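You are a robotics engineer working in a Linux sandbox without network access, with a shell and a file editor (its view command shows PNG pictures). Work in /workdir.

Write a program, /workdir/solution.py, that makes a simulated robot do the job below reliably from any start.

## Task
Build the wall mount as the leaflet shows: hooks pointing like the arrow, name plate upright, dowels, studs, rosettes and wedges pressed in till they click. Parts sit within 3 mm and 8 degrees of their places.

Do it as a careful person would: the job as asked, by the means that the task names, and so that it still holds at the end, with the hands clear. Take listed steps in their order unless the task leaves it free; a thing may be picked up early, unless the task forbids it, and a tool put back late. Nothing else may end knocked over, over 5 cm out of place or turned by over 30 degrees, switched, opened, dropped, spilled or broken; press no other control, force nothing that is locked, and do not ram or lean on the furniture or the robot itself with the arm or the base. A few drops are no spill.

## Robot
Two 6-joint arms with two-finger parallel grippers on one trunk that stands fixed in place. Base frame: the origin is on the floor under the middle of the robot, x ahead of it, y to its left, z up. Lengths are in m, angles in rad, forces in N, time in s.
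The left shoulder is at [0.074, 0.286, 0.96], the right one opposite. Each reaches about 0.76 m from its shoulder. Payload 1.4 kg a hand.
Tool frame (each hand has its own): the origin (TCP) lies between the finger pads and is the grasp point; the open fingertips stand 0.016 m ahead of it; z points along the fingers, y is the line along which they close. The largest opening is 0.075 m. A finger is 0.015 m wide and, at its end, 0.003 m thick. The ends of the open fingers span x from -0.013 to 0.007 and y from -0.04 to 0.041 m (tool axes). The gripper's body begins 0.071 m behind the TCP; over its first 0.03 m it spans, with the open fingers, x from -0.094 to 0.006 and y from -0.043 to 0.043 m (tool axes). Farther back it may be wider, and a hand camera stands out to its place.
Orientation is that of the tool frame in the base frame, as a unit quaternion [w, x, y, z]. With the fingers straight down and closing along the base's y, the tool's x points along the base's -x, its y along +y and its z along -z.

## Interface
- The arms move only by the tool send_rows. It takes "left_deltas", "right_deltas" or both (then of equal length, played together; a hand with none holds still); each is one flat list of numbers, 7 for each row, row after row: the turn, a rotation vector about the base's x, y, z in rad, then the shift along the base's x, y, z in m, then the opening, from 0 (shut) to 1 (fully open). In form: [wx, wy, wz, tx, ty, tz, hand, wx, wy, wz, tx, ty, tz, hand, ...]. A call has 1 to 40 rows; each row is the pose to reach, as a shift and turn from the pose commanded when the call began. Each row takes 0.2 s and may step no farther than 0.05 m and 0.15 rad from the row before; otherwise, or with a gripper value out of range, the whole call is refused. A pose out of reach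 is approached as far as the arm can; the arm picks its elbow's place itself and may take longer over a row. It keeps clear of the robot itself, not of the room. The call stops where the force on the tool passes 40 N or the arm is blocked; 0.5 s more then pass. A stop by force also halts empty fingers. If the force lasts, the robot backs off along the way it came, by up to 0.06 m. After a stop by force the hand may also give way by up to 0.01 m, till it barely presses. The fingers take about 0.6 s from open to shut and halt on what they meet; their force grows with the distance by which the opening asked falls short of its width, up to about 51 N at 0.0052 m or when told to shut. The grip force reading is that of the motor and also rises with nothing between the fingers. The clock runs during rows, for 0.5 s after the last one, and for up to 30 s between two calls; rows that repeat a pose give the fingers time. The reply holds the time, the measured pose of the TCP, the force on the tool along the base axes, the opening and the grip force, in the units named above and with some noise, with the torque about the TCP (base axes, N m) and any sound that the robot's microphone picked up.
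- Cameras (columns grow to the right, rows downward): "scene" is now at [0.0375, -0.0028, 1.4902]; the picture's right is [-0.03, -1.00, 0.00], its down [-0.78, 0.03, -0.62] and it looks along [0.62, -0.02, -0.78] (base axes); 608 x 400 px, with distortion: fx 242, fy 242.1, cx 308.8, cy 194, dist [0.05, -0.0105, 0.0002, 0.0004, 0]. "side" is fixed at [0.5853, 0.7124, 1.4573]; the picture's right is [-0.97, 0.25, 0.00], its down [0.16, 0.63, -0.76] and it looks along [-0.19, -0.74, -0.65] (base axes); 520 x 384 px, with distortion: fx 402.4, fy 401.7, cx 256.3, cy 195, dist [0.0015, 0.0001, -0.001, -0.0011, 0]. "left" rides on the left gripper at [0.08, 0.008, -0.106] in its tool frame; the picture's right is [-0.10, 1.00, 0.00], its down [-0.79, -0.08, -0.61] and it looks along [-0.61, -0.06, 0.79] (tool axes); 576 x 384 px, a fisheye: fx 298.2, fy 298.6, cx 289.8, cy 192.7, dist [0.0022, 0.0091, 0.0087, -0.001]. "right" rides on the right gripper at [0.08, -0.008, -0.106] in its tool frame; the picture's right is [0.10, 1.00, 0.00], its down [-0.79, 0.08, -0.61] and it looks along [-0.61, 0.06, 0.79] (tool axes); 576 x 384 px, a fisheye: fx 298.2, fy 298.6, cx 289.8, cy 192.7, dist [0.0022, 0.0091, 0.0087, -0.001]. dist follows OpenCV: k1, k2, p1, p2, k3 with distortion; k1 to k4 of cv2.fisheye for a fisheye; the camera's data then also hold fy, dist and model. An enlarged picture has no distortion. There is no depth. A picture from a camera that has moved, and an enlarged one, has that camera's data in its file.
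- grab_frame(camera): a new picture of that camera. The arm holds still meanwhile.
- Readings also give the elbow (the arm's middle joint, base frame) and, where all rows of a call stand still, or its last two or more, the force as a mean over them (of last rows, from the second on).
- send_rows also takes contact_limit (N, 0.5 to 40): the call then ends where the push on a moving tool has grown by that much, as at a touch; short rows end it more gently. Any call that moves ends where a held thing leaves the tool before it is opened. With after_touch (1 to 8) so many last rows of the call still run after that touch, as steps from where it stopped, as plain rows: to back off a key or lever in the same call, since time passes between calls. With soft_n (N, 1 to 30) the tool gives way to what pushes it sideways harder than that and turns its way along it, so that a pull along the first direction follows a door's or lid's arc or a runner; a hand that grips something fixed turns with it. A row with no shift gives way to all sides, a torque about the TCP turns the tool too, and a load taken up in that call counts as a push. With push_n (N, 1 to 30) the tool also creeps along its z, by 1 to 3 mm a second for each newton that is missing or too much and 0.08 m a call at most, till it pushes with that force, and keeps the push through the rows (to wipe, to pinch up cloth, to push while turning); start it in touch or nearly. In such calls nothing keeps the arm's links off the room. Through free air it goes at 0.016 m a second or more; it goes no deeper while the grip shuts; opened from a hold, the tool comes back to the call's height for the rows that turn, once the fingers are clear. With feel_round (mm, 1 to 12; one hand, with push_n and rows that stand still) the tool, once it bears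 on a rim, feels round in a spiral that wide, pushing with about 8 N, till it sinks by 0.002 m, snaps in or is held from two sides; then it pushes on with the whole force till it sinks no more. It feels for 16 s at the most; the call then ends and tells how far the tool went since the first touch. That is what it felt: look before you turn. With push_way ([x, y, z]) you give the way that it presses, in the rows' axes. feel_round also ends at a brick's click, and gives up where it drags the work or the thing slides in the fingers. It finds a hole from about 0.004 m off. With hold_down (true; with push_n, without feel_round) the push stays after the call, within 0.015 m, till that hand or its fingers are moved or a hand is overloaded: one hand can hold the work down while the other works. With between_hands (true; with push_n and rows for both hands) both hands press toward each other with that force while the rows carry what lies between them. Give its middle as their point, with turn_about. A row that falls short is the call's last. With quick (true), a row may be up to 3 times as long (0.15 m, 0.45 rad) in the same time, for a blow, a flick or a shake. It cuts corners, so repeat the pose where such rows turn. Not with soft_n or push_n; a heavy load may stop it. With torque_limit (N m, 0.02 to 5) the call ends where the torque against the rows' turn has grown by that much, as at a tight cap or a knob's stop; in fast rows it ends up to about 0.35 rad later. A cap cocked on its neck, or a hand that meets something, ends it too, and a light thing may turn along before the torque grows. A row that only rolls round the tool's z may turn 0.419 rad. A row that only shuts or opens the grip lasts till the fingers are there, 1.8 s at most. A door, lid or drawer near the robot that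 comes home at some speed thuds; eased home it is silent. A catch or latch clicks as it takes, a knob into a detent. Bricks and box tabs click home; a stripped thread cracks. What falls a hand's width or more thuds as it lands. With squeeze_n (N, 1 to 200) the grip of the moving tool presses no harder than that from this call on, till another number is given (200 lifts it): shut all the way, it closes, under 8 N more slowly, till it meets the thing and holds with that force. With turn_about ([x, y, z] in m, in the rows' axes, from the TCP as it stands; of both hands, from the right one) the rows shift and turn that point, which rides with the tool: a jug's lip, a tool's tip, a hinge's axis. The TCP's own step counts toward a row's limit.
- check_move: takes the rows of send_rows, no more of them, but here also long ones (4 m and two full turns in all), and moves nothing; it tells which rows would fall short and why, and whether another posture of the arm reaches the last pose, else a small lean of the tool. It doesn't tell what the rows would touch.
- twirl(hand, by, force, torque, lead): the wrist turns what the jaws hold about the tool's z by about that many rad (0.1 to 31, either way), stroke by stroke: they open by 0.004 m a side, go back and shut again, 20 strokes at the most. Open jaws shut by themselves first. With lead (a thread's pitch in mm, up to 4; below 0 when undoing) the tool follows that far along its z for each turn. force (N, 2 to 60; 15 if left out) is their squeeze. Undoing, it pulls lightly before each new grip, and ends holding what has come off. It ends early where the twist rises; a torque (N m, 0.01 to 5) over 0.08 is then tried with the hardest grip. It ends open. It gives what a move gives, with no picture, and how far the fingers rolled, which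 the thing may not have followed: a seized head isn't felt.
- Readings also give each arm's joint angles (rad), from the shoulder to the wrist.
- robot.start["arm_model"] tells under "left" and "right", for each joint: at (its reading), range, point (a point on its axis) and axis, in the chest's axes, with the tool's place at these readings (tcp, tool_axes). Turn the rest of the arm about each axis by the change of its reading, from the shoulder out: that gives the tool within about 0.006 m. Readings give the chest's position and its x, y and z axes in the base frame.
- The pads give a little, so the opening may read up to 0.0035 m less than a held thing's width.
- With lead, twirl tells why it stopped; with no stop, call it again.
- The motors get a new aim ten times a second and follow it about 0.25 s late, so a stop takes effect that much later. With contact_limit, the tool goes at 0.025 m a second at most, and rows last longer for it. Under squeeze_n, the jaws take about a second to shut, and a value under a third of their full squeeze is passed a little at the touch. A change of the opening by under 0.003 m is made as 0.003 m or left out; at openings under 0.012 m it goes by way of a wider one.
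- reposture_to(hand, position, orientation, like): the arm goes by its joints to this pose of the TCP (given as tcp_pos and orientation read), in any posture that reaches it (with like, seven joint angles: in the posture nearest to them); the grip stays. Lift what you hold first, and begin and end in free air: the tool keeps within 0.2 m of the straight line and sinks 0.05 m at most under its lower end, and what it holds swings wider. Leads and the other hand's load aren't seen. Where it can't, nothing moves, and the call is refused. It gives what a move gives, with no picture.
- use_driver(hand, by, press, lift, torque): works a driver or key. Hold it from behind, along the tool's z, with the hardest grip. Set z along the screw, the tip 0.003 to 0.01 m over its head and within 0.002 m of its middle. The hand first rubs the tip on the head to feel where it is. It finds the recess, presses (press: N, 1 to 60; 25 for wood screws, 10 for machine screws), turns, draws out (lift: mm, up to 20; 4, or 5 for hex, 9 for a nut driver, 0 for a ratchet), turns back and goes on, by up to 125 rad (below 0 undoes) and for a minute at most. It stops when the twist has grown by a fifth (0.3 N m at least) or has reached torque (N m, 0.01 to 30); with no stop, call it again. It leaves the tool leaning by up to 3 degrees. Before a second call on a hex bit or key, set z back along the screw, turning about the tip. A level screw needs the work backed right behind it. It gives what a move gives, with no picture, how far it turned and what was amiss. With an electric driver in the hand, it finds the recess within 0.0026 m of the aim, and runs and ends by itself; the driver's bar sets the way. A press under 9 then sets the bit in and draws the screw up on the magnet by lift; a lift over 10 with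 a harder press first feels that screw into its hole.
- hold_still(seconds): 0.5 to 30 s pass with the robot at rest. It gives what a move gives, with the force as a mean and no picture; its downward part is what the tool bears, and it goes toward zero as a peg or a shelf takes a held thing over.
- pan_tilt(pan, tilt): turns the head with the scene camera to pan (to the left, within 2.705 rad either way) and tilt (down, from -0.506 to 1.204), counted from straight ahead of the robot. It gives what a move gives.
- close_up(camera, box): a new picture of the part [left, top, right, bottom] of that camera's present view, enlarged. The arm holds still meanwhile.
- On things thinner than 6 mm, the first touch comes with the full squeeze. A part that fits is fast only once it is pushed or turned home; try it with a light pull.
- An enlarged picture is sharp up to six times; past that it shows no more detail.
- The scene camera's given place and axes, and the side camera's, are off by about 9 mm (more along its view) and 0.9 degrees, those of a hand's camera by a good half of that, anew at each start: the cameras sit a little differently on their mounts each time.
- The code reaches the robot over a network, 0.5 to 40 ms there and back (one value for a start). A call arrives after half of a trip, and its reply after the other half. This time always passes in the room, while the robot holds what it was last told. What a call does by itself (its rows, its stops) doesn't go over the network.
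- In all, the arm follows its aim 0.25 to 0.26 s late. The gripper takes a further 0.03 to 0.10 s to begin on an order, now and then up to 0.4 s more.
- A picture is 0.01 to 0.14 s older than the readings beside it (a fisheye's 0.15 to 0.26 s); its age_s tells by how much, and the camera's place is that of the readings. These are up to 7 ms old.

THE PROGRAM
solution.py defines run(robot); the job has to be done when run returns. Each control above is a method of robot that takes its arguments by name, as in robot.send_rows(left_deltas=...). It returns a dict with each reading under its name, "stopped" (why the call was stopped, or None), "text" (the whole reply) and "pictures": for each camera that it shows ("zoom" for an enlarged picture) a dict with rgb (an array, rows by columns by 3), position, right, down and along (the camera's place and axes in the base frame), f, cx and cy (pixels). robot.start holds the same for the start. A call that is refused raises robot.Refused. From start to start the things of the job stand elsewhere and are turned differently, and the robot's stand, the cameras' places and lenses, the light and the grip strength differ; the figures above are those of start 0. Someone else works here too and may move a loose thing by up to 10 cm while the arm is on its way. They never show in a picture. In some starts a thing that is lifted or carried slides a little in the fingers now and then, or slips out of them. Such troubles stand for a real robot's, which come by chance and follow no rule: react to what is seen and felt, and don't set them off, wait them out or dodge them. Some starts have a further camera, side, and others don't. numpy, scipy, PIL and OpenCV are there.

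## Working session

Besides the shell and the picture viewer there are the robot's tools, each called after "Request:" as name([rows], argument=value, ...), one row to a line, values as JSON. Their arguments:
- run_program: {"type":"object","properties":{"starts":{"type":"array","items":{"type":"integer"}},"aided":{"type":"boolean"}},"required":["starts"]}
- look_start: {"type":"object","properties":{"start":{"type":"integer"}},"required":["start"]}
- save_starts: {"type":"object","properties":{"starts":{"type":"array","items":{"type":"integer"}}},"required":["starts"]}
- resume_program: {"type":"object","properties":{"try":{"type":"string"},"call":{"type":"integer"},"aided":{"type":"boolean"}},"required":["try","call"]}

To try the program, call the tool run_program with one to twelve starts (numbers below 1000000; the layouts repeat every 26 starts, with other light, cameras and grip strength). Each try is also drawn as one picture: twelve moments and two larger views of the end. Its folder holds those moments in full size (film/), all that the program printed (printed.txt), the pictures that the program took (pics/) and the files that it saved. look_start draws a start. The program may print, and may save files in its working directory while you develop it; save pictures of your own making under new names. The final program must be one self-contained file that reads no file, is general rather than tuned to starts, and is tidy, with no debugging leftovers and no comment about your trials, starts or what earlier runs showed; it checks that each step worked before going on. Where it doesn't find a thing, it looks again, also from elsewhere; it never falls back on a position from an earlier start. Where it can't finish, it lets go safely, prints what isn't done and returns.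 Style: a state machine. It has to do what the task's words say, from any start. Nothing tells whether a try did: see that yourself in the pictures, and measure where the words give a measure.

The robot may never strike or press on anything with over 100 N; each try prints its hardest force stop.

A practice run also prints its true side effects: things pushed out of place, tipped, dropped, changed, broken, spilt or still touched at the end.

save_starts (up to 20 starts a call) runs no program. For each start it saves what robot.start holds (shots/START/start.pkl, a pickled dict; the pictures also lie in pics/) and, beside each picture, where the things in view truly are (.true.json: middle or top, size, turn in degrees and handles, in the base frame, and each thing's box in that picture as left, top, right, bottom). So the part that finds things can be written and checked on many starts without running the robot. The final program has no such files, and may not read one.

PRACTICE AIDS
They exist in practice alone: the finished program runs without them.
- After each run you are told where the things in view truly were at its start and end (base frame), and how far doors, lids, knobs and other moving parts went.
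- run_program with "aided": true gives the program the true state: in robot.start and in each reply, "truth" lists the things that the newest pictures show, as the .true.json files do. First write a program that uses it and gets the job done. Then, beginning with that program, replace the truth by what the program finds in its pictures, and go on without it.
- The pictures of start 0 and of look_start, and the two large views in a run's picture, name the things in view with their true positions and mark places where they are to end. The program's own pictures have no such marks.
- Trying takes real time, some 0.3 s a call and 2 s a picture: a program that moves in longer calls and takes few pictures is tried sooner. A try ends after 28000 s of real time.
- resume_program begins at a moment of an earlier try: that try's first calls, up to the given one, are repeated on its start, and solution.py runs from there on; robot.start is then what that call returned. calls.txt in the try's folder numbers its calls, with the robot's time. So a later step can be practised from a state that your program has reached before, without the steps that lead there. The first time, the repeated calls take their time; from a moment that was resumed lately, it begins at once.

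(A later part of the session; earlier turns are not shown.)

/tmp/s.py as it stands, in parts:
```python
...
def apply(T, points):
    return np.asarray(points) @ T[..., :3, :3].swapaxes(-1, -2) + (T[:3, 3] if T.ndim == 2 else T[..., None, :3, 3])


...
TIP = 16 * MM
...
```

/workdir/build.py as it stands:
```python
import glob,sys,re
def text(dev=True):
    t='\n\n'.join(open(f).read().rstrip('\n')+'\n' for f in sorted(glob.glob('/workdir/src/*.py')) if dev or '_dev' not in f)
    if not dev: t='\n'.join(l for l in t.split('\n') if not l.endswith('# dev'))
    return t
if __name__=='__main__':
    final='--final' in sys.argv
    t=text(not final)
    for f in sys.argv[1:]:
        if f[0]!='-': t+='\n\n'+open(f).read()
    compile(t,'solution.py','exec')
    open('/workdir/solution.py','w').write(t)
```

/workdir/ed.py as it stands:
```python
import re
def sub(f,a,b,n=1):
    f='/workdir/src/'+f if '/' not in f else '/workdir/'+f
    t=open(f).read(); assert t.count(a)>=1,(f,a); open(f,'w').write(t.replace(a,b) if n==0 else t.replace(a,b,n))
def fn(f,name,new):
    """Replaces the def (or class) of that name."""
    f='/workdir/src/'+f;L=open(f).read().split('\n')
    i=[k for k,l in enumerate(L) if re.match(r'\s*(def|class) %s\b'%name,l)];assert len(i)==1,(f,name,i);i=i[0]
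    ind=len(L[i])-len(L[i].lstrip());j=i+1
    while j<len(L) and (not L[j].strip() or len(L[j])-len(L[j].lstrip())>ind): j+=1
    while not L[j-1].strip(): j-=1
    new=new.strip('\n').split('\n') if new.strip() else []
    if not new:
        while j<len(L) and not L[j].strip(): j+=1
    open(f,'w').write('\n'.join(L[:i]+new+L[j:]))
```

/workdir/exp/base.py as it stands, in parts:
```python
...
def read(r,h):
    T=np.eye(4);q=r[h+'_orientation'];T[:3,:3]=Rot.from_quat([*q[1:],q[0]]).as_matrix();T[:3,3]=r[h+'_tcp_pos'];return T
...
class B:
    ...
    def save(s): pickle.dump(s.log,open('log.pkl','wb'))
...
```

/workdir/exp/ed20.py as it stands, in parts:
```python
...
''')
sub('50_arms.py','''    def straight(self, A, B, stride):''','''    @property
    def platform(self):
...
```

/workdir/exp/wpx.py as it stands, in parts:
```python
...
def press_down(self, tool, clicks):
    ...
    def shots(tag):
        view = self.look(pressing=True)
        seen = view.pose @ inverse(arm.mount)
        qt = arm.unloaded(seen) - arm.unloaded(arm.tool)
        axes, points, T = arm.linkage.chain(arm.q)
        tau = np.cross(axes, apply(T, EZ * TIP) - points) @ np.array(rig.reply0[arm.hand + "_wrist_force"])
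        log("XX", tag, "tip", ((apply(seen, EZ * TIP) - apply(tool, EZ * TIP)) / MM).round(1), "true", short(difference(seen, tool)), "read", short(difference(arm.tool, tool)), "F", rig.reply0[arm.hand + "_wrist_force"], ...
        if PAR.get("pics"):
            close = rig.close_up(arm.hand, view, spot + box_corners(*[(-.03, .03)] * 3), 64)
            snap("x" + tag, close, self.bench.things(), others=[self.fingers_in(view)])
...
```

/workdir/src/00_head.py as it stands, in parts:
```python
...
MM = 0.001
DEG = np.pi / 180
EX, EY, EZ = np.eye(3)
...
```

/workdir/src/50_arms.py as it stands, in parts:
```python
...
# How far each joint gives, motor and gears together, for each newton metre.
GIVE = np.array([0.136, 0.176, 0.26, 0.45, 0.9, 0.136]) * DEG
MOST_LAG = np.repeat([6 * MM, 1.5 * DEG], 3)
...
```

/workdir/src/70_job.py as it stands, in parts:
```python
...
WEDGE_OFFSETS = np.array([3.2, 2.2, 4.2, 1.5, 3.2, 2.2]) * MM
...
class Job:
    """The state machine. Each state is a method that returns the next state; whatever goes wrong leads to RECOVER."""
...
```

```bash
cd /workdir; grep -A1 "XX\|STOPPED\|CRASH\|^miss" $(ls -d runs/* | tail -1)/log.txt | grep -v "^--\|grab_frame\|close_up\|  #" | cut -c1-220
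```

```text
miss [1.8 2.3 1.5 | -0.0 0.0 -0.0]
miss [0.1 0.6 1.5 | -0.1 0.1 -0.1]
XX 0 tip [ 0.4 -0.1  1.5] true [0.3 -0.1 1.5 | -0.2 -0.2 -0.1] read [0.5 0.2 1.3 | -0.1 -0.3 -0.0] F [1.2, -0.5, 2.5] 
      cmd-q [ 0.1   0.2   0.2  -0.28  0.37  0.4 ] flex [-0.    0.05 -0.15  0.13 -0.11  0.04] tau [-0.07 -1.71 -1.26 -0.59  0.07 -0.09] 
XX 3 tip [ 2.  -1.   1.7] true [1.8 -1.0 1.6 | -0.1 -0.7 0.3] read [2.0 -0.3 0.5 | -0.1 -0.6 0.3] F [-4.2, 2.1, 4.9] 
      cmd-q [ 0.04  0.18  0.83  0.17 -0.09  0.11] flex [ 0.07 -0.22  0.25 -0.19  0.02  0.  ] tau [ 0.05 -2.31 -0.62  0.49  0.14  0.06] 
XX 6 tip [ 2.5 -1.5  1.3] true [2.2 -1.5 1.2 | -0.1 -1.1 0.4] read [2.2 -0.3 -0.7 | 0.1 -0.9 0.4] F [-1.1, 0.6, 8.8] 
      cmd-q [-0.05  0.7   0.33  1.16 -0.49  0.13] flex [ 0.09 -0.19  0.05 -0.1  -0.    0.03] tau [-0.02 -5.19 -2.95 -0.78  0.24 -0.13] 
XX 10 tip [ 2.7 -1.5  0.6] true [2.4 -1.6 0.5 | 0.4 -1.2 0.2] read [2.8 0.7 -2.5 | 0.5 -0.8 0.4] F [-5.4, 1.4, 9.7] 
      cmd-q [-0.01  0.58  1.46  0.85 -0.81  0.42] flex [ 0.25 -0.38  0.24 -0.22  0.16  0.02] tau [ 0.78 -5.13 -2.21  0.07  0.07  0.02] 
XX 14 tip [ 6.9 -3.   0. ] true [6.3 -3.1 -0.3 | 0.1 -2.5 0.2] read [6.3 -0.8 -3.9 | 0.2 -2.0 0.3] F [-4.3, 1.0, 10.9] 
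      cmd-q [-0.06  1.08  0.82  3.19 -1.17  0.61] flex [ 0.24 -0.42  0.2  -0.23  0.22  0.04] tau [ 0.69 -6.07 -2.99 -0.4   0.13 -0.06] 
XX 17 tip [ 7.2 -3.  -0.1] true [6.6 -3.1 -0.4 | 0.2 -2.6 0.1] read [6.5 -0.5 -4.7 | 0.3 -2.0 0.1] F [-3.7, 1.1, 14.6] 
      cmd-q [-0.02  1.24  1.3   3.23 -1.2   0.82] flex [ 0.28 -0.48  0.2  -0.28  0.3   0.04] tau [ 0.46 -8.41 -4.49 -0.96  0.29 -0.16] 
XX 24 tip [ 7.7 -3.9 -4.4] true [7.0 -4.0 -4.8 | 0.2 -2.8 0.2] read [6.7 -0.5 -8.2 | 0.7 -2.5 -0.1] F [-4.5, 1.7, 22.5] 
      cmd-q [-0.16  2.14  0.65  5.02 -1.82  1.25] flex [ 0.24  0.05 -0.74  0.24  0.04  0.63] tau [  0.35 -13.11  -7.18  -1.75   0.58  -0.3 ] 
XX 30 tip [ 8.5 -5.2 -7.7] true [7.8 -5.3 -8.0 | 0.2 -2.7 0.3] read [5.9 -0.2 -14.0 | 1.0 -2.2 -0.1] F [-7.2, 1.9, 25.6] 
      cmd-q [-0.22  2.1   1.44  5.34 -2.09  1.26] flex [ 0.26  0.1  -1.25  0.21 -0.04  0.82] tau [  1.02 -14.57  -7.63  -1.53   0.5   -0.25] 
XX after tip [ 2.8 -0.6  1.9] true [2.5 -0.8 1.8 | 0.5 -1.2 0.3] read [3.1 -0.1 2.3 | 0.1 -1.0 0.3] F [3.6, -2.6, 0.7] 
      cmd-q [ 0.03 -0.06  0.65  0.05 -0.27  0.33] flex [ 0.22 -0.02  0.18 -0.15  0.51 -0.01] tau [ 0.41 -1.06 -1.38 -1.09 -0.14 -0.14] 
```

```bash
cd /workdir && python3 - <<'EOF'
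s=open('exp/wpx.py').read()
s=s.replace('''tau = np.cross(axes, apply(T, EZ * TIP) - points) @ np.array(rig.reply0[arm.hand + "_wrist_force"])''','''tau = np.cross(axes, T[:3, 3] - points) @ np.array(rig.reply0[arm.hand + "_wrist_force"]) + axes @ np.array(rig.reply0[arm.hand + "_ft_torque"])''')
s=s.replace('''"tau", tau.round(2),''','''"tau", tau.round(2), "M", rig.reply0[arm.hand + "_ft_torque"], "lever", np.cross(axes, apply(T, EZ * TIP) - points)[:, 2].round(3),''')
open('exp/wpx.py','w').write(s)
EOF
echo "dict(forces=(3,6,10,14,17,24,30),on=1,pics=1,give=(.136,.176,.22,1.2,1.5,1.0))" > exp/wpx.txt; python3 build.py exp/wpx.py && echo '023_start86 1020 PRESS' > resume.txt; python3 - <<'EOF'
from PIL import Image
import glob
d='/workdir/runs/025_start86/'
a=[Image.open(f).convert('RGB') for f in sorted(glob.glob(d+'dbg/*.jpg'))]
W=400
im=Image.new('RGB',(W*5,W*2))
for k,i in enumerate(a):
    i.thumbnail((W,W)); im.paste(i,(k%5*W,k//5*W))
im.save('/workdir/v/a.png')
EOF
```

```text
(no output)
```

View /workdir/v/a.png

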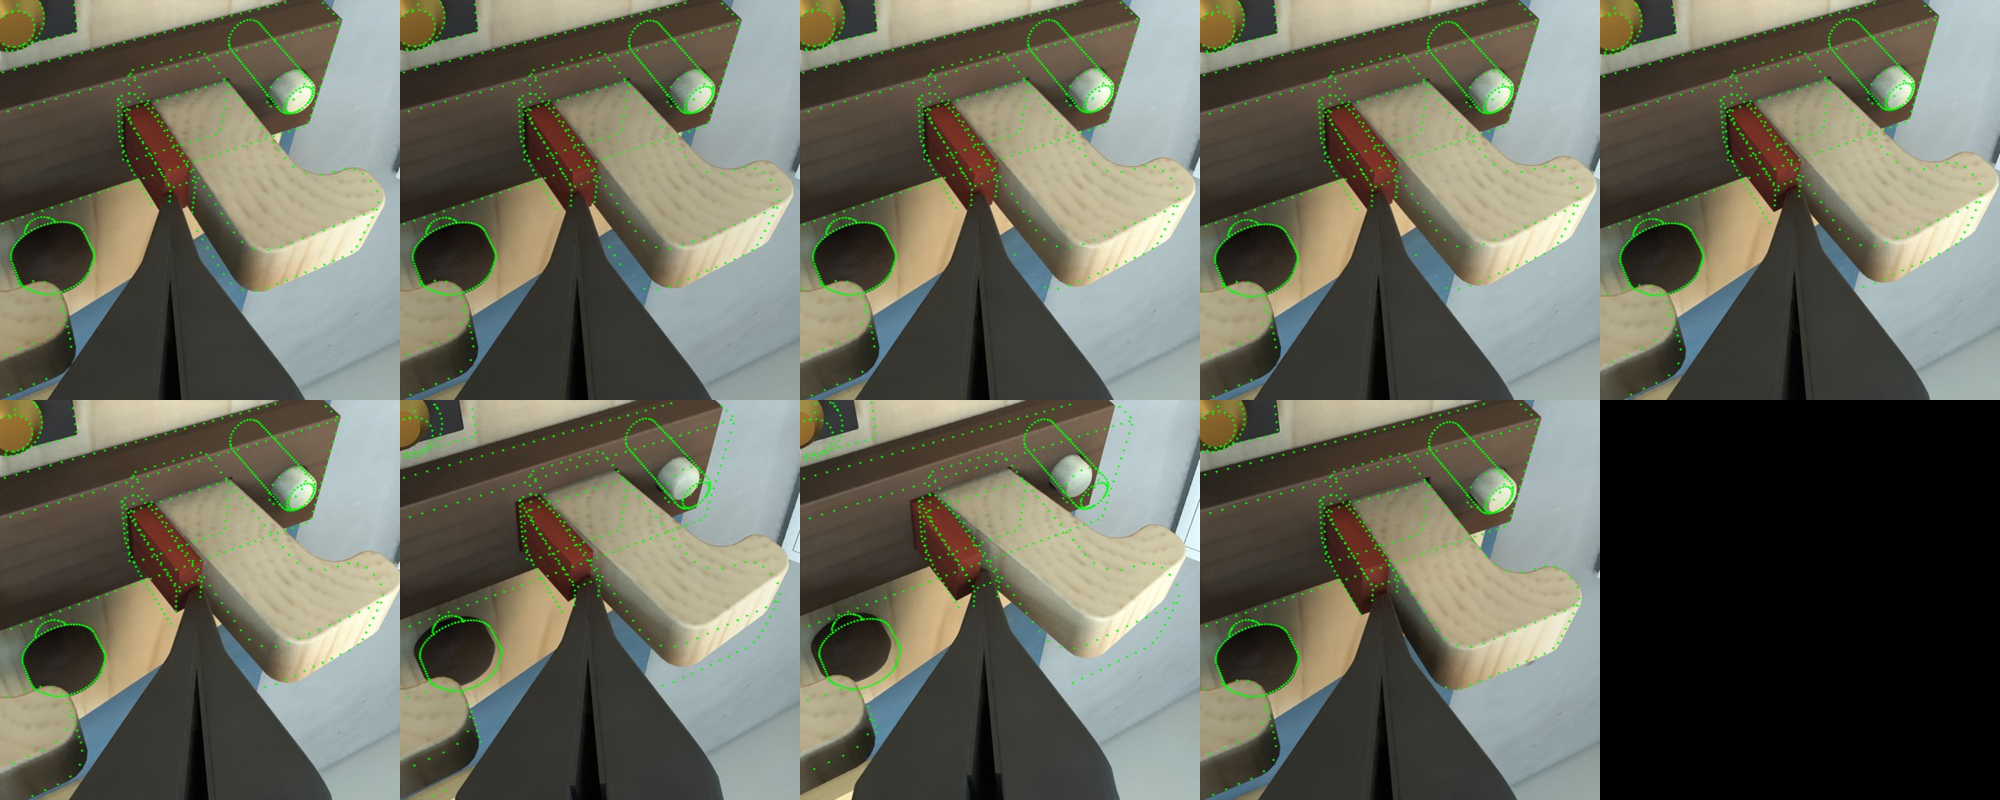

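Request:
resume_program(try="023_start86", call=1020)

```text
start 86: the program ran to its end; ended at 1510 s after 35 calls; force stops 0; side effects: none; picture: runs/026_start86/film.png
truly, at the start (base frame, m): walnut batten middle [0.568, 0.343, 0.758], turned -90.0 degrees; pine hook middle [0.66, 0.486, 0.786], turned 25.0 degrees; pine hook middle [0.443, 0.311, 0.786], turned 3.0 degrees; walnut batten middle [0.568, -0.147, 0.758], turned -90.0 degrees; pine hook middle [0.547, 0.457, 0.786], turned 1.0 degrees; pine hook middle [0.399, 0.479, 0.786], turned -94.0 degrees; name plate middle [0.421, 0.13, 0.755], turned -176.0 degrees; maple dowel middle [0.457, -0.239, 0.768], turned 160.0 degrees; maple dowel middle [0.434, -0.315, 0.768], turned -129.0 degrees; maple dowel middle [0.683, -0.301, 0.768], turned 71.0 degrees; maple dowel middle [0.692, -0.147, 0.768], turned 174.0 degrees; red wedge middle [0.443, -0.28, 0.769], turned -90.0 degrees; red wedge middle [0.513, -0.28, 0.769], turned -90.0 degrees; red wedge middle [0.583, -0.28, 0.769], turned -90.0 degrees; red wedge middle [0.653, -0.28, 0.769], turned -90.0 degrees; brass stud middle [0.402, -0.012, 0.766], turned -6.0 degrees
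truly, at the end (base frame, m): walnut batten middle [0.59, 0.172, 0.777], turned -90.0 degrees; pine hook middle [0.56, 0.022, 0.805], turned -90.0 degrees; pine hook middle [0.642, 0.172, 0.805], turned -91.0 degrees; walnut batten middle [0.589, 0.022, 0.777], turned -90.0 degrees; pine hook middle [0.561, 0.172, 0.805], turned -90.0 degrees; pine hook middle [0.644, 0.022, 0.805], turned -90.0 degrees; name plate middle [0.589, 0.097, 0.774], turned -90.0 degrees; maple dowel middle [0.668, 0.172, 0.774], turned -142.0 degrees; maple dowel middle [0.668, 0.022, 0.774], turned -115.0 degrees; maple dowel middle [0.51, 0.173, 0.774], turned 69.0 degrees; maple dowel middle [0.51, 0.023, 0.774], turned 159.0 degrees; red wedge middle [0.536, 0.023, 0.788], turned -90.0 degrees; red wedge middle [0.536, 0.173, 0.788], turned 90.0 degrees; red wedge middle [0.618, 0.172, 0.788], turned -91.0 degrees; red wedge middle [0.618, 0.022, 0.789], turned -90.0 degrees; brass stud middle [0.589, 0.128, 0.775], turned -67.0 degrees
```

```bash
cd /workdir; grep -A1 "XX\|STOPPED\|CRASH\|^miss" $(ls -d runs/* | tail -1)/log.txt | grep -v "^--\|grab_frame\|close_up\|  #" | cut -c1-250
```

```text
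miss [1.0 3.0 -0.0 | -0.3 0.1 0.1]
miss [-0.3 0.7 2.4 | 0.2 0.3 -0.1]
XX 0 tip [ 1.8 -1.   1.6] true [1.7 -0.9 1.6 | -0.2 -0.5 -0.1] read [1.9 -0.7 1.6 | -0.2 -0.4 -0.1] F [2.3, -1.2, 2.0] 
      cmd-q [ 0.1   0.08  0.28 -0.1   0.36  0.35] flex [ 0.02 -0.13  0.31 -0.27 -0.    0.05] tau [ 0.01 -1.55 -1.36 -0.79  0.01 -0.12] M [-0.02, 0.0, -0.01] lever [-0.    -0.611 -0.371 -0.12   0.024 -0.019] 
XX 3 tip [ 3.4 -1.7  1.5] true [3.1 -1.7 1.3 | -0.2 -1.2 0.2] read [3.0 -1.6 0.7 | -0.2 -1.0 0.2] F [0.1, -0.2, 5.4] 
      cmd-q [-0.03  0.52 -0.18  1.47 -0.22  0.14] flex [ 0.02 -0.18  0.29 -0.26  0.06 -0.04] tau [ 0.1  -3.26 -1.99 -0.63  0.09 -0.12] M [0.0, 0.03, -0.02] lever [-0.    -0.612 -0.373 -0.122  0.025 -0.02 ] 
XX 6 tip [ 4.2 -2.   1.5] true [3.8 -2.0 1.3 | -0.2 -1.4 0.0] read [3.8 -0.6 -0.3 | -0.2 -1.0 0.1] F [-2.2, 1.3, 5.5] 
      cmd-q [ 0.1   0.77 -0.02  2.08 -0.23  0.39] flex [ 0.17 -0.16  0.1  -0.19  0.22 -0.03] tau [-0.1  -2.99 -1.39 -0.08  0.18 -0.01] M [-0.01, 0.0, 0.01] lever [-0.    -0.612 -0.373 -0.122  0.025 -0.02 ] 
XX 10 tip [ 4.3 -2.2  0.5] true [4.0 -2.2 0.3 | 0.1 -1.3 -0.0] read [3.7 -0.9 -2.2 | 0.1 -0.9 0.1] F [-3.6, 0.9, 7.6] 
      cmd-q [ 0.02  0.61  1.1   2.12 -0.59  0.53] flex [ 0.13 -0.37  0.33 -0.37  0.16 -0.05] tau [ 0.53 -4.1  -1.89 -0.08  0.06  0.  ] M [-0.02, 0.02, 0.0] lever [-0.    -0.612 -0.372 -0.121  0.025 -0.02 ] 
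XX 14 tip [ 5.3 -2.5  0.2] true [4.8 -2.5 -0.1 | 0.1 -2.1 -0.1] read [4.4 -0.8 -3.7 | 0.2 -1.6 -0.1] F [-1.9, -0.4, 12.8] 
      cmd-q [-0.04  1.55 -0.19  4.35 -1.02  0.88] flex [ 0.17 -0.51  0.44 -0.48  0.22 -0.03] tau [ 0.77 -7.5  -4.28 -1.12  0.15 -0.18] M [0.02, 0.03, 0.0] lever [-0.    -0.613 -0.373 -0.123  0.026 -0.02 ] 
XX 17 tip [ 5.8 -2.5  0.1] true [5.3 -2.6 -0.2 | 0.5 -2.2 -0.3] read [4.8 -0.1 -4.6 | 0.5 -1.4 -0.2] F [-3.2, 0.9, 14.6] 
      cmd-q [-0.    1.42  0.84  4.12 -1.23  1.27] flex [ 0.27 -0.62  0.55 -0.66  0.35 -0.02] tau [ 0.42 -8.37 -4.51 -0.96  0.32 -0.19] M [0.02, 0.0, -0.01] lever [-0.    -0.613 -0.373 -0.122  0.027 -0.02 ] 
XX 24 tip [ 7.1 -3.  -4.7] true [6.6 -3.1 -4.9 | 0.3 -2.1 0.1] read [5.3 0.1 -7.9 | 0.8 -1.7 -0.3] F [-3.3, 1.3, 21.3] 
      cmd-q [-0.05  1.98  0.94  5.86 -1.79  1.61] flex [ 0.22  0.1  -0.64 -0.11  0.15  0.61] tau [  0.21 -12.38  -6.87  -1.67   0.66  -0.36] M [0.09, -0.05, 0.01] lever [-0.    -0.613 -0.372 -0.123  0.027 -0.02 ] 
XX 30 tip [ 7.  -3.9 -6.7] true [6.5 -4.0 -6.9 | 0.5 -1.9 0.2] read [3.6 1.2 -13.5 | 1.3 -1.2 -0.3] F [-5.6, 2.2, 25.3] 
      cmd-q [-0.1   2.12  1.4   6.57 -2.21  1.74] flex [ 0.27  0.23 -1.56  0.23  0.11  0.84] tau [  0.36 -14.41  -7.67  -1.57   0.74  -0.33] M [0.05, -0.07, 0.01] lever [-0.    -0.611 -0.369 -0.12   0.028 -0.02 ] 
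XX after tip [ 2.3 -1.   2.2] true [2.0 -1.2 2.1 | 0.6 -1.0 0.1] read [2.9 0.1 2.4 | 0.5 -0.9 0.1] F [-1.7, 0.4, -0.3] 
      cmd-q [-0.05  0.    0.45 -0.09 -0.61  0.48] flex [ 0.17 -0.17  0.42 -0.33  0.11  0.06] tau [ 0.25  0.38  0.49  0.37 -0.02  0.05] M [0.03, -0.04, 0.01] lever [-0.    -0.611 -0.371 -0.12   0.027 -0.02 ] 
```

```bash
cd /workdir && echo "dict(forces=(3,6,10,14,17,24,30),on=1,pics=1,give=(.136,.176,.22,2.8,3.0,3.0))" > exp/wpx.txt; echo '023_start86 1020 PRESS' > resume.txt
```

```text
(no output)
```

Request:
resume_program(try="023_start86", call=1020)

```text
start 86: the program ran to its end; ended at 1511 s after 35 calls; force stops 0; side effects: none; picture: runs/027_start86/film.png
truly, at the start (base frame, m): walnut batten middle [0.568, 0.343, 0.758], turned -90.0 degrees; pine hook middle [0.66, 0.486, 0.786], turned 25.0 degrees; pine hook middle [0.443, 0.311, 0.786], turned 3.0 degrees; walnut batten middle [0.568, -0.147, 0.758], turned -90.0 degrees; pine hook middle [0.547, 0.457, 0.786], turned 1.0 degrees; pine hook middle [0.399, 0.479, 0.786], turned -94.0 degrees; name plate middle [0.421, 0.13, 0.755], turned -176.0 degrees; maple dowel middle [0.457, -0.239, 0.768], turned 160.0 degrees; maple dowel middle [0.434, -0.315, 0.768], turned -129.0 degrees; maple dowel middle [0.683, -0.301, 0.768], turned 71.0 degrees; maple dowel middle [0.692, -0.147, 0.768], turned 174.0 degrees; red wedge middle [0.443, -0.28, 0.769], turned -90.0 degrees; red wedge middle [0.513, -0.28, 0.769], turned -90.0 degrees; red wedge middle [0.583, -0.28, 0.769], turned -90.0 degrees; red wedge middle [0.653, -0.28, 0.769], turned -90.0 degrees; brass stud middle [0.402, -0.012, 0.766], turned -6.0 degrees
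truly, at the end (base frame, m): walnut batten middle [0.59, 0.172, 0.777], turned -90.0 degrees; pine hook middle [0.56, 0.022, 0.805], turned -90.0 degrees; pine hook middle [0.642, 0.172, 0.805], turned -91.0 degrees; walnut batten middle [0.589, 0.022, 0.777], turned -90.0 degrees; pine hook middle [0.561, 0.172, 0.805], turned -90.0 degrees; pine hook middle [0.641, 0.022, 0.805], turned -90.0 degrees; name plate middle [0.589, 0.097, 0.774], turned -90.0 degrees; maple dowel middle [0.668, 0.172, 0.774], turned -142.0 degrees; maple dowel middle [0.668, 0.022, 0.774], turned -115.0 degrees; maple dowel middle [0.51, 0.173, 0.774], turned 69.0 degrees; maple dowel middle [0.51, 0.023, 0.774], turned 159.0 degrees; red wedge middle [0.535, 0.023, 0.788], turned -90.0 degrees; red wedge middle [0.536, 0.173, 0.788], turned 90.0 degrees; red wedge middle [0.618, 0.172, 0.788], turned -91.0 degrees; red wedge middle [0.617, 0.022, 0.788], turned -90.0 degrees; brass stud middle [0.589, 0.128, 0.775], turned -67.0 degrees
```

```bash
cd /workdir; grep -A1 "XX\|STOPPED\|CRASH\|^miss" $(ls -d runs/* | tail -1)/log.txt | grep -v "^--\|grab_frame\|close_up\|  #" | sed 's/lever.*\]//' | cut -c1-250
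```

```text
miss [1.4 2.9 1.8 | -0.2 -0.0 0.1]
miss [-0.4 -0.1 1.1 | 0.1 0.1 -0.0]
XX 0 tip [ 1.2 -1.2  1.6] true [1.1 -1.1 1.5 | -0.1 -0.3 0.0] read [1.3 -0.7 1.5 | -0.1 -0.2 0.0] F [0.5, -0.2, 1.7] 
      cmd-q [-0.01 -0.1   0.83 -0.61  0.06  0.18] flex [ 0.05 -0.12  0.29 -0.27  0.03  0.01] tau [-0.01 -1.11 -0.76 -0.32  0.03 -0.06] M [-0.02, -0.01, -0.02]  
XX 3 tip [ 1.3 -0.7  1.1] true [1.2 -0.7 1.1 | -0.0 -0.4 0.0] read [1.1 -0.2 0.2 | -0.1 -0.2 0.0] F [-1.3, 0.6, 5.3] 
      cmd-q [ 0.02  0.33  0.58  0.78 -0.15  0.38] flex [ 0.09 -0.17  0.23 -0.23  0.19 -0.05] tau [ 0.06 -2.99 -1.57 -0.27  0.11 -0.06] M [-0.01, 0.01, -0.02]  
XX 6 tip [ 2.  -1.   0.9] true [1.8 -1.0 0.8 | -0.1 -0.8 0.2] read [1.3 -0.0 -1.1 | -0.1 -0.4 0.1] F [0.4, -0.1, 8.7] 
      cmd-q [ 0.02  0.77  0.22  2.42 -0.47  0.49] flex [ 0.11 -0.24  0.23 -0.35  0.23  0.04] tau [-0.06 -5.26 -3.22 -1.03  0.21 -0.17] M [-0.01, 0.03, 0.0]  
XX 10 tip [ 2.1 -1.6  0.6] true [2.0 -1.7 0.5 | 0.1 -0.7 0.1] read [1.4 -0.1 -2.7 | 0.2 -0.2 0.3] F [-3.4, 0.7, 9.1] 
      cmd-q [-0.05  0.56  1.55  3.06 -1.01  0.65] flex [ 0.15 -0.38  0.23 -0.33  0.18 -0.12] tau [ 0.6  -5.03 -2.49 -0.29  0.09 -0.05] M [-0.01, 0.0, -0.01]  
XX 14 tip [ 2.1 -2.7 -2.7] true [2.0 -2.7 -2.7 | 0.0 -0.5 0.1] read [0.9 0.1 -4.5 | 0.3 -0.1 -0.1] F [-3.6, 0.7, 12.3] 
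      cmd-q [-0.02  0.99  1.5   4.6  -1.09  1.27] flex [ 0.22  0.22 -0.65 -0.05  0.21  0.38] tau [ 0.65 -6.93 -3.6  -0.61  0.19 -0.12] M [0.02, -0.03, -0.01]  
XX 17 tip [ 2.1 -2.4 -3.3] true [2.0 -2.4 -3.3 | 0.0 -0.5 0.1] read [0.5 0.8 -5.5 | 0.4 -0.1 -0.1] F [-0.2, -0.4, 17.0] 
      cmd-q [-0.02  1.4   1.35  5.81 -1.45  1.48] flex [ 0.19  0.19 -0.64 -0.2   0.1   0.45] tau [  0.3  -10.22  -6.13  -1.87   0.36  -0.34] M [0.0, -0.01, -0.02]  
XX 24 tip [ 1.8 -2.4 -6. ] true [1.7 -2.5 -6.0 | 0.2 -0.2 0.4] read [-1.6 2.3 -10.3 | 0.9 0.3 -0.1] F [-0.5, 0.3, 23.4] 
      cmd-q [-0.08  2.14  1.05  8.46 -2.23  1.92] flex [ 0.19  0.75 -2.14  0.52 -0.03  0.75] tau [ -0.01 -13.93  -8.23  -2.4    0.72  -0.49] M [0.08, -0.08, -0.01]  
XX 30 tip [-0.6 -2.4 -9.4] true [-0.5 -2.5 -9.3 | 0.1 0.4 0.5] read [-4.7 4.0 -17.8 | 1.3 1.0 -0.1] F [-1.8, -0.6, 25.6] 
      cmd-q [-0.09  2.54  0.63 10.75 -2.65  2.26] flex [ 0.22  0.61 -2.74  0.87 -0.21  1.13] tau [  0.86 -15.18  -8.88  -2.54   0.49  -0.44] M [-0.05, -0.16, -0.02]  CLICK
XX after tip [ 1.8 -1.4  1.8] true [1.7 -1.5 1.7 | 0.6 -0.6 -0.2] read [2.7 0.0 1.9 | 0.4 -0.6 -0.0] F [-2.8, 0.8, -0.4] 
      cmd-q [-0.04 -0.37  1.35 -0.81 -0.45  0.55] flex [ 0.23 -0.03  0.1  -0.03  0.18 -0.07] tau [ 0.37  0.57  0.78  0.62 -0.06  0.09] M [0.01, -0.05, -0.01]  CLICK
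```

```bash
cd /workdir
python3 - <<'EOF'
import sys; sys.path.insert(0,'/workdir')
from ed import *
sub('50_arms.py','GIVE = np.array([0.136, 0.176, 0.26, 0.45, 0.9, 0.136]) * DEG','GIVE = np.array([0.136, 0.176, 0.24, 3.3, 3.6, 3.4]) * DEG')
EOF
cat > exp/wpy.py <<'EOF'
PAR = eval(open("/workdir/exp/wpx.txt").read())
GIVE[:] = np.array(PAR.get("give", GIVE / DEG)) * DEG
WEDGE_OFFSETS[0] = PAR.get("offset", 3.2) * MM
def after_push(self): raise SystemExit
Job.after_push = after_push
def run(robot):
    try: Job(robot).run()
    except SystemExit: pass
EOF
echo "dict()" > exp/wpx.txt; python3 build.py exp/wpy.py; echo '023_start86 1020 PRESS' > resume.txt; grep -n "GIVE\|bearing(" src/*.py
```

```text
src/05_dev.py:36:    log("GIVE UP", kind.name); STAGES[:] = [s for s in STAGES if s[0].kind is not kind and kind not in [g.kind for g in s[0].guides]]; return True  # dev
src/50_arms.py:8:GIVE = np.array([0.136, 0.176, 0.24, 3.3, 3.6, 3.4]) * DEG
src/50_arms.py:155:    def bearing(self, q, force):
src/50_arms.py:159:        return q + torques * GIVE
src/60_rig.py:84:        path += [arm.bearing(path[-1], force * share) for share in rising] + [arm.bearing(q, force) for q in along]
src/60_rig.py:85:        path += [arm.bearing(along[-1], force * share) for share in falling]
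```

Request:
resume_program(try="023_start86", call=1020)

```text
start 86: the program ran to its end; ended at 1497 s after 9 calls; force stops 0; side effects: none; picture: runs/028_start86/film.png
truly, at the start (base frame, m): walnut batten middle [0.568, 0.343, 0.758], turned -90.0 degrees; pine hook middle [0.66, 0.486, 0.786], turned 25.0 degrees; pine hook middle [0.443, 0.311, 0.786], turned 3.0 degrees; walnut batten middle [0.568, -0.147, 0.758], turned -90.0 degrees; pine hook middle [0.547, 0.457, 0.786], turned 1.0 degrees; pine hook middle [0.399, 0.479, 0.786], turned -94.0 degrees; name plate middle [0.421, 0.13, 0.755], turned -176.0 degrees; maple dowel middle [0.457, -0.239, 0.768], turned 160.0 degrees; maple dowel middle [0.434, -0.315, 0.768], turned -129.0 degrees; maple dowel middle [0.683, -0.301, 0.768], turned 71.0 degrees; maple dowel middle [0.692, -0.147, 0.768], turned 174.0 degrees; red wedge middle [0.443, -0.28, 0.769], turned -90.0 degrees; red wedge middle [0.513, -0.28, 0.769], turned -90.0 degrees; red wedge middle [0.583, -0.28, 0.769], turned -90.0 degrees; red wedge middle [0.653, -0.28, 0.769], turned -90.0 degrees; brass stud middle [0.402, -0.012, 0.766], turned -6.0 degrees
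truly, at the end (base frame, m): walnut batten middle [0.589, 0.172, 0.777], turned -90.0 degrees; pine hook middle [0.56, 0.022, 0.805], turned -90.0 degrees; pine hook middle [0.642, 0.172, 0.805], turned -91.0 degrees; walnut batten middle [0.589, 0.022, 0.777], turned -90.0 degrees; pine hook middle [0.561, 0.172, 0.805], turned -90.0 degrees; pine hook middle [0.642, 0.022, 0.805], turned -90.0 degrees; name plate middle [0.589, 0.097, 0.774], turned -90.0 degrees; maple dowel middle [0.668, 0.172, 0.774], turned -142.0 degrees; maple dowel middle [0.668, 0.022, 0.774], turned -115.0 degrees; maple dowel middle [0.51, 0.173, 0.774], turned 69.0 degrees; maple dowel middle [0.509, 0.023, 0.774], turned 159.0 degrees; red wedge middle [0.535, 0.023, 0.788], turned -90.0 degrees; red wedge middle [0.536, 0.173, 0.788], turned 90.0 degrees; red wedge middle [0.618, 0.172, 0.788], turned -91.0 degrees; red wedge middle [0.617, 0.022, 0.788], turned -90.0 degrees; brass stud middle [0.589, 0.129, 0.775], turned -67.0 degrees
```

```bash
cd /workdir; grep  "  #.* t[0-9]\|STOPPED\|CRASH\|^miss\|^press" $(ls -d runs/* | tail -1)/log.txt | cut -c1-200; echo '023_start86 1020 PRESS' > resume.txt
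```

```text
press left +32/-81 [ 20.798 -76.075  71.944]
  #1021 t1477 left 4  at [  5.9 -76.5 129.2] F [1.2, -1.0, -0.1] gap 26.6/0
  #1022 t1481 left 19  at [ 20.4 -75.2 106.8] F [2.1, -0.8, 0.4] gap 0.0/46
  #1024 t1485 left 12 {'contact_limit': 15} at [ 22.1 -74.   84.5] F [-0.9, 0.3, 0.2] gap 0.0/46
miss [1.6 3.6 2.5 | -0.2 0.0 0.1]
  #1026 t1488 left 11 {'contact_limit': 15} at [ 21. -78.  83.] F [-2.1, 1.1, 0.8] gap 0.0/46
miss [0.7 -0.6 0.7 | 0.0 0.0 -0.2]
  #1028 t1496 left 19 {'contact_limit': 31} at [ 21.  -76.6  71.8] F [2.1, -1.1, 1.4] gap 0.0/46 heard: snap
  #1029 t1498 left 6  at [ 20.6 -77.4 109.7] F [-0.7, 0.5, -0.6] gap 0.0/46
```

Request:
resume_program(try="023_start86", call=1020)

```text
start 86: the program ran to its end; ended at 1497 s after 9 calls; force stops 0; side effects: none; picture: runs/029_start86/film.png
truly, at the start (base frame, m): walnut batten middle [0.568, 0.343, 0.758], turned -90.0 degrees; pine hook middle [0.66, 0.486, 0.786], turned 25.0 degrees; pine hook middle [0.443, 0.311, 0.786], turned 3.0 degrees; walnut batten middle [0.568, -0.147, 0.758], turned -90.0 degrees; pine hook middle [0.547, 0.457, 0.786], turned 1.0 degrees; pine hook middle [0.399, 0.479, 0.786], turned -94.0 degrees; name plate middle [0.421, 0.13, 0.755], turned -176.0 degrees; maple dowel middle [0.457, -0.239, 0.768], turned 160.0 degrees; maple dowel middle [0.434, -0.315, 0.768], turned -129.0 degrees; maple dowel middle [0.683, -0.301, 0.768], turned 71.0 degrees; maple dowel middle [0.692, -0.147, 0.768], turned 174.0 degrees; red wedge middle [0.443, -0.28, 0.769], turned -90.0 degrees; red wedge middle [0.513, -0.28, 0.769], turned -90.0 degrees; red wedge middle [0.583, -0.28, 0.769], turned -90.0 degrees; red wedge middle [0.653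, -0.28, 0.769], turned -90.0 degrees; brass stud middle [0.402, -0.012, 0.766], turned -6.0 degrees
truly, at the end (base frame, m): walnut batten middle [0.589, 0.172, 0.777], turned -90.0 degrees; pine hook middle [0.56, 0.022, 0.805], turned -90.0 degrees; pine hook middle [0.642, 0.172, 0.805], turned -91.0 degrees; walnut batten middle [0.589, 0.022, 0.777], turned -90.0 degrees; pine hook middle [0.561, 0.172, 0.805], turned -90.0 degrees; pine hook middle [0.642, 0.022, 0.805], turned -90.0 degrees; name plate middle [0.589, 0.097, 0.774], turned -90.0 degrees; maple dowel middle [0.668, 0.172, 0.774], turned -142.0 degrees; maple dowel middle [0.668, 0.022, 0.774], turned -115.0 degrees; maple dowel middle [0.51, 0.173, 0.774], turned 69.0 degrees; maple dowel middle [0.509, 0.023, 0.774], turned 159.0 degrees; red wedge middle [0.535, 0.023, 0.788], turned -90.0 degrees; red wedge middle [0.536, 0.173, 0.788], turned 90.0 degrees; red wedge middle [0.618, 0.172, 0.788], turned -91.0 degrees; red wedge middle [0.617, 0.022, 0.788], turned -91.0 degrees; brass stud middle [0.589, 0.129, 0.775], turned -67.0 degrees
```

```bash
cd /workdir; grep  "  #.* t[0-9].*3[0-9]}\|STOPPED\|CRASH\|^miss\|^press" $(ls -d runs/* | tail -1)/log.txt | cut -c1-200; echo "dict(offset=4.2)" > exp/wpx.txt; echo '023_start86 1020 PRESS' > resume.txt
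```

```text
press left +32/-81 [ 20.798 -76.075  71.944]
miss [1.8 3.1 1.6 | -0.1 -0.0 -0.1]
miss [0.1 -0.4 0.9 | -0.2 -0.0 -0.2]
  #1028 t1495 left 19 {'contact_limit': 31} at [ 19.9 -76.4  72.2] F [-0.8, 0.6, 0.2] gap 0.0/46 heard: snap
```

Request:
resume_program(try="023_start86", call=1020)

```text
start 86: the program ran to its end; ended at 1498 s after 9 calls; force stops 0; side effects: none; picture: runs/030_start86/film.png
truly, at the start (base frame, m): walnut batten middle [0.568, 0.343, 0.758], turned -90.0 degrees; pine hook middle [0.66, 0.486, 0.786], turned 25.0 degrees; pine hook middle [0.443, 0.311, 0.786], turned 3.0 degrees; walnut batten middle [0.568, -0.147, 0.758], turned -90.0 degrees; pine hook middle [0.547, 0.457, 0.786], turned 1.0 degrees; pine hook middle [0.399, 0.479, 0.786], turned -94.0 degrees; name plate middle [0.421, 0.13, 0.755], turned -176.0 degrees; maple dowel middle [0.457, -0.239, 0.768], turned 160.0 degrees; maple dowel middle [0.434, -0.315, 0.768], turned -129.0 degrees; maple dowel middle [0.683, -0.301, 0.768], turned 71.0 degrees; maple dowel middle [0.692, -0.147, 0.768], turned 174.0 degrees; red wedge middle [0.443, -0.28, 0.769], turned -90.0 degrees; red wedge middle [0.513, -0.28, 0.769], turned -90.0 degrees; red wedge middle [0.583, -0.28, 0.769], turned -90.0 degrees; red wedge middle [0.653, -0.28, 0.769], turned -90.0 degrees; brass stud middle [0.402, -0.012, 0.766], turned -6.0 degrees
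truly, at the end (base frame, m): walnut batten middle [0.589, 0.172, 0.777], turned -90.0 degrees; pine hook middle [0.56, 0.022, 0.805], turned -90.0 degrees; pine hook middle [0.642, 0.172, 0.805], turned -91.0 degrees; walnut batten middle [0.589, 0.022, 0.777], turned -90.0 degrees; pine hook middle [0.561, 0.172, 0.805], turned -90.0 degrees; pine hook middle [0.642, 0.022, 0.805], turned -90.0 degrees; name plate middle [0.589, 0.097, 0.774], turned -90.0 degrees; maple dowel middle [0.668, 0.172, 0.774], turned -142.0 degrees; maple dowel middle [0.668, 0.022, 0.774], turned -115.0 degrees; maple dowel middle [0.51, 0.173, 0.774], turned 69.0 degrees; maple dowel middle [0.509, 0.023, 0.774], turned 159.0 degrees; red wedge middle [0.535, 0.023, 0.788], turned -90.0 degrees; red wedge middle [0.536, 0.173, 0.788], turned 90.0 degrees; red wedge middle [0.618, 0.172, 0.788], turned -91.0 degrees; red wedge middle [0.617, 0.022, 0.788], turned -90.0 degrees; brass stud middle [0.589, 0.129, 0.775], turned -67.0 degrees
```

```bash
cd /workdir; grep  "  #.* t[0-9].*3[0-9]}\|STOPPED\|CRASH\|^miss\|^press" $(ls -d runs/* | tail -1)/log.txt | cut -c1-200; echo "dict(offset=2.2)" > exp/wpx.txt; echo '023_start86 1020 PRESS' > resume.txt
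```

```text
press left +32/-81 [ 19.798 -76.075  71.944]
miss [0.9 2.5 0.8 | -0.1 0.2 0.0]
miss [-0.0 0.6 2.0 | -0.3 0.2 -0.1]
  #1028 t1496 left 19 {'contact_limit': 31} at [ 20.  -75.6  71.9] F [-1.2, 0.9, 1.0] gap 0.0/46 heard: snap
```

Request:
resume_program(try="023_start86", call=1020)

```text
start 86: the program ran to its end; ended at 1504 s after 13 calls; force stops 0; side effects: none; picture: runs/031_start86/film.png
truly, at the start (base frame, m): walnut batten middle [0.568, 0.343, 0.758], turned -90.0 degrees; pine hook middle [0.66, 0.486, 0.786], turned 25.0 degrees; pine hook middle [0.443, 0.311, 0.786], turned 3.0 degrees; walnut batten middle [0.568, -0.147, 0.758], turned -90.0 degrees; pine hook middle [0.547, 0.457, 0.786], turned 1.0 degrees; pine hook middle [0.399, 0.479, 0.786], turned -94.0 degrees; name plate middle [0.421, 0.13, 0.755], turned -176.0 degrees; maple dowel middle [0.457, -0.239, 0.768], turned 160.0 degrees; maple dowel middle [0.434, -0.315, 0.768], turned -129.0 degrees; maple dowel middle [0.683, -0.301, 0.768], turned 71.0 degrees; maple dowel middle [0.692, -0.147, 0.768], turned 174.0 degrees; red wedge middle [0.443, -0.28, 0.769], turned -90.0 degrees; red wedge middle [0.513, -0.28, 0.769], turned -90.0 degrees; red wedge middle [0.583, -0.28, 0.769], turned -90.0 degrees; red wedge middle [0.653, -0.28, 0.769], turned -90.0 degrees; brass stud middle [0.402, -0.012, 0.766], turned -6.0 degrees
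truly, at the end (base frame, m): walnut batten middle [0.589, 0.172, 0.777], turned -90.0 degrees; pine hook middle [0.56, 0.022, 0.805], turned -90.0 degrees; pine hook middle [0.642, 0.172, 0.805], turned -91.0 degrees; walnut batten middle [0.589, 0.022, 0.777], turned -90.0 degrees; pine hook middle [0.561, 0.172, 0.805], turned -90.0 degrees; pine hook middle [0.641, 0.022, 0.805], turned -90.0 degrees; name plate middle [0.589, 0.097, 0.774], turned -90.0 degrees; maple dowel middle [0.668, 0.172, 0.774], turned -142.0 degrees; maple dowel middle [0.668, 0.022, 0.774], turned -115.0 degrees; maple dowel middle [0.51, 0.173, 0.774], turned 69.0 degrees; maple dowel middle [0.509, 0.023, 0.774], turned 159.0 degrees; red wedge middle [0.535, 0.023, 0.788], turned -90.0 degrees; red wedge middle [0.536, 0.173, 0.788], turned 90.0 degrees; red wedge middle [0.618, 0.172, 0.788], turned -91.0 degrees; red wedge middle [0.617, 0.022, 0.788], turned -90.0 degrees; brass stud middle [0.589, 0.129, 0.775], turned -67.0 degrees
```

```bash
cd /workdir; grep  "  #.* t[0-9].*3[0-9]}\|STOPPED\|CRASH\|^miss\|^press" $(ls -d runs/* | tail -1)/log.txt | cut -c1-200; ls resume.txt
```

```text
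press left +33/-82 [ 20.627 -77.331  71.36 ]
miss [-0.8 -2.0 0.3 | -0.3 0.0 -0.1]
miss [-0.9 -1.2 1.6 | 0.0 -0.0 -0.1]
miss [-0.8 -0.5 -0.1 | 0.1 0.0 -0.1]
miss [-0.8 0.2 0.6 | 0.2 0.0 -0.1]
  #1032 t1502 left 19 {'contact_limit': 31} at [ 23.6 -76.7  71.4] F [-2.3, 1.4, -0.1] gap 0.0/46 heard: snapls: cannot access 'resume.txt': No such file or directory
```

```bash
cd /workdir && rm -f resume.txt && mv inject.off inject.txt && python3 build.py && cp solution.py exp/sol_032.py
```

```text
(no output)
```

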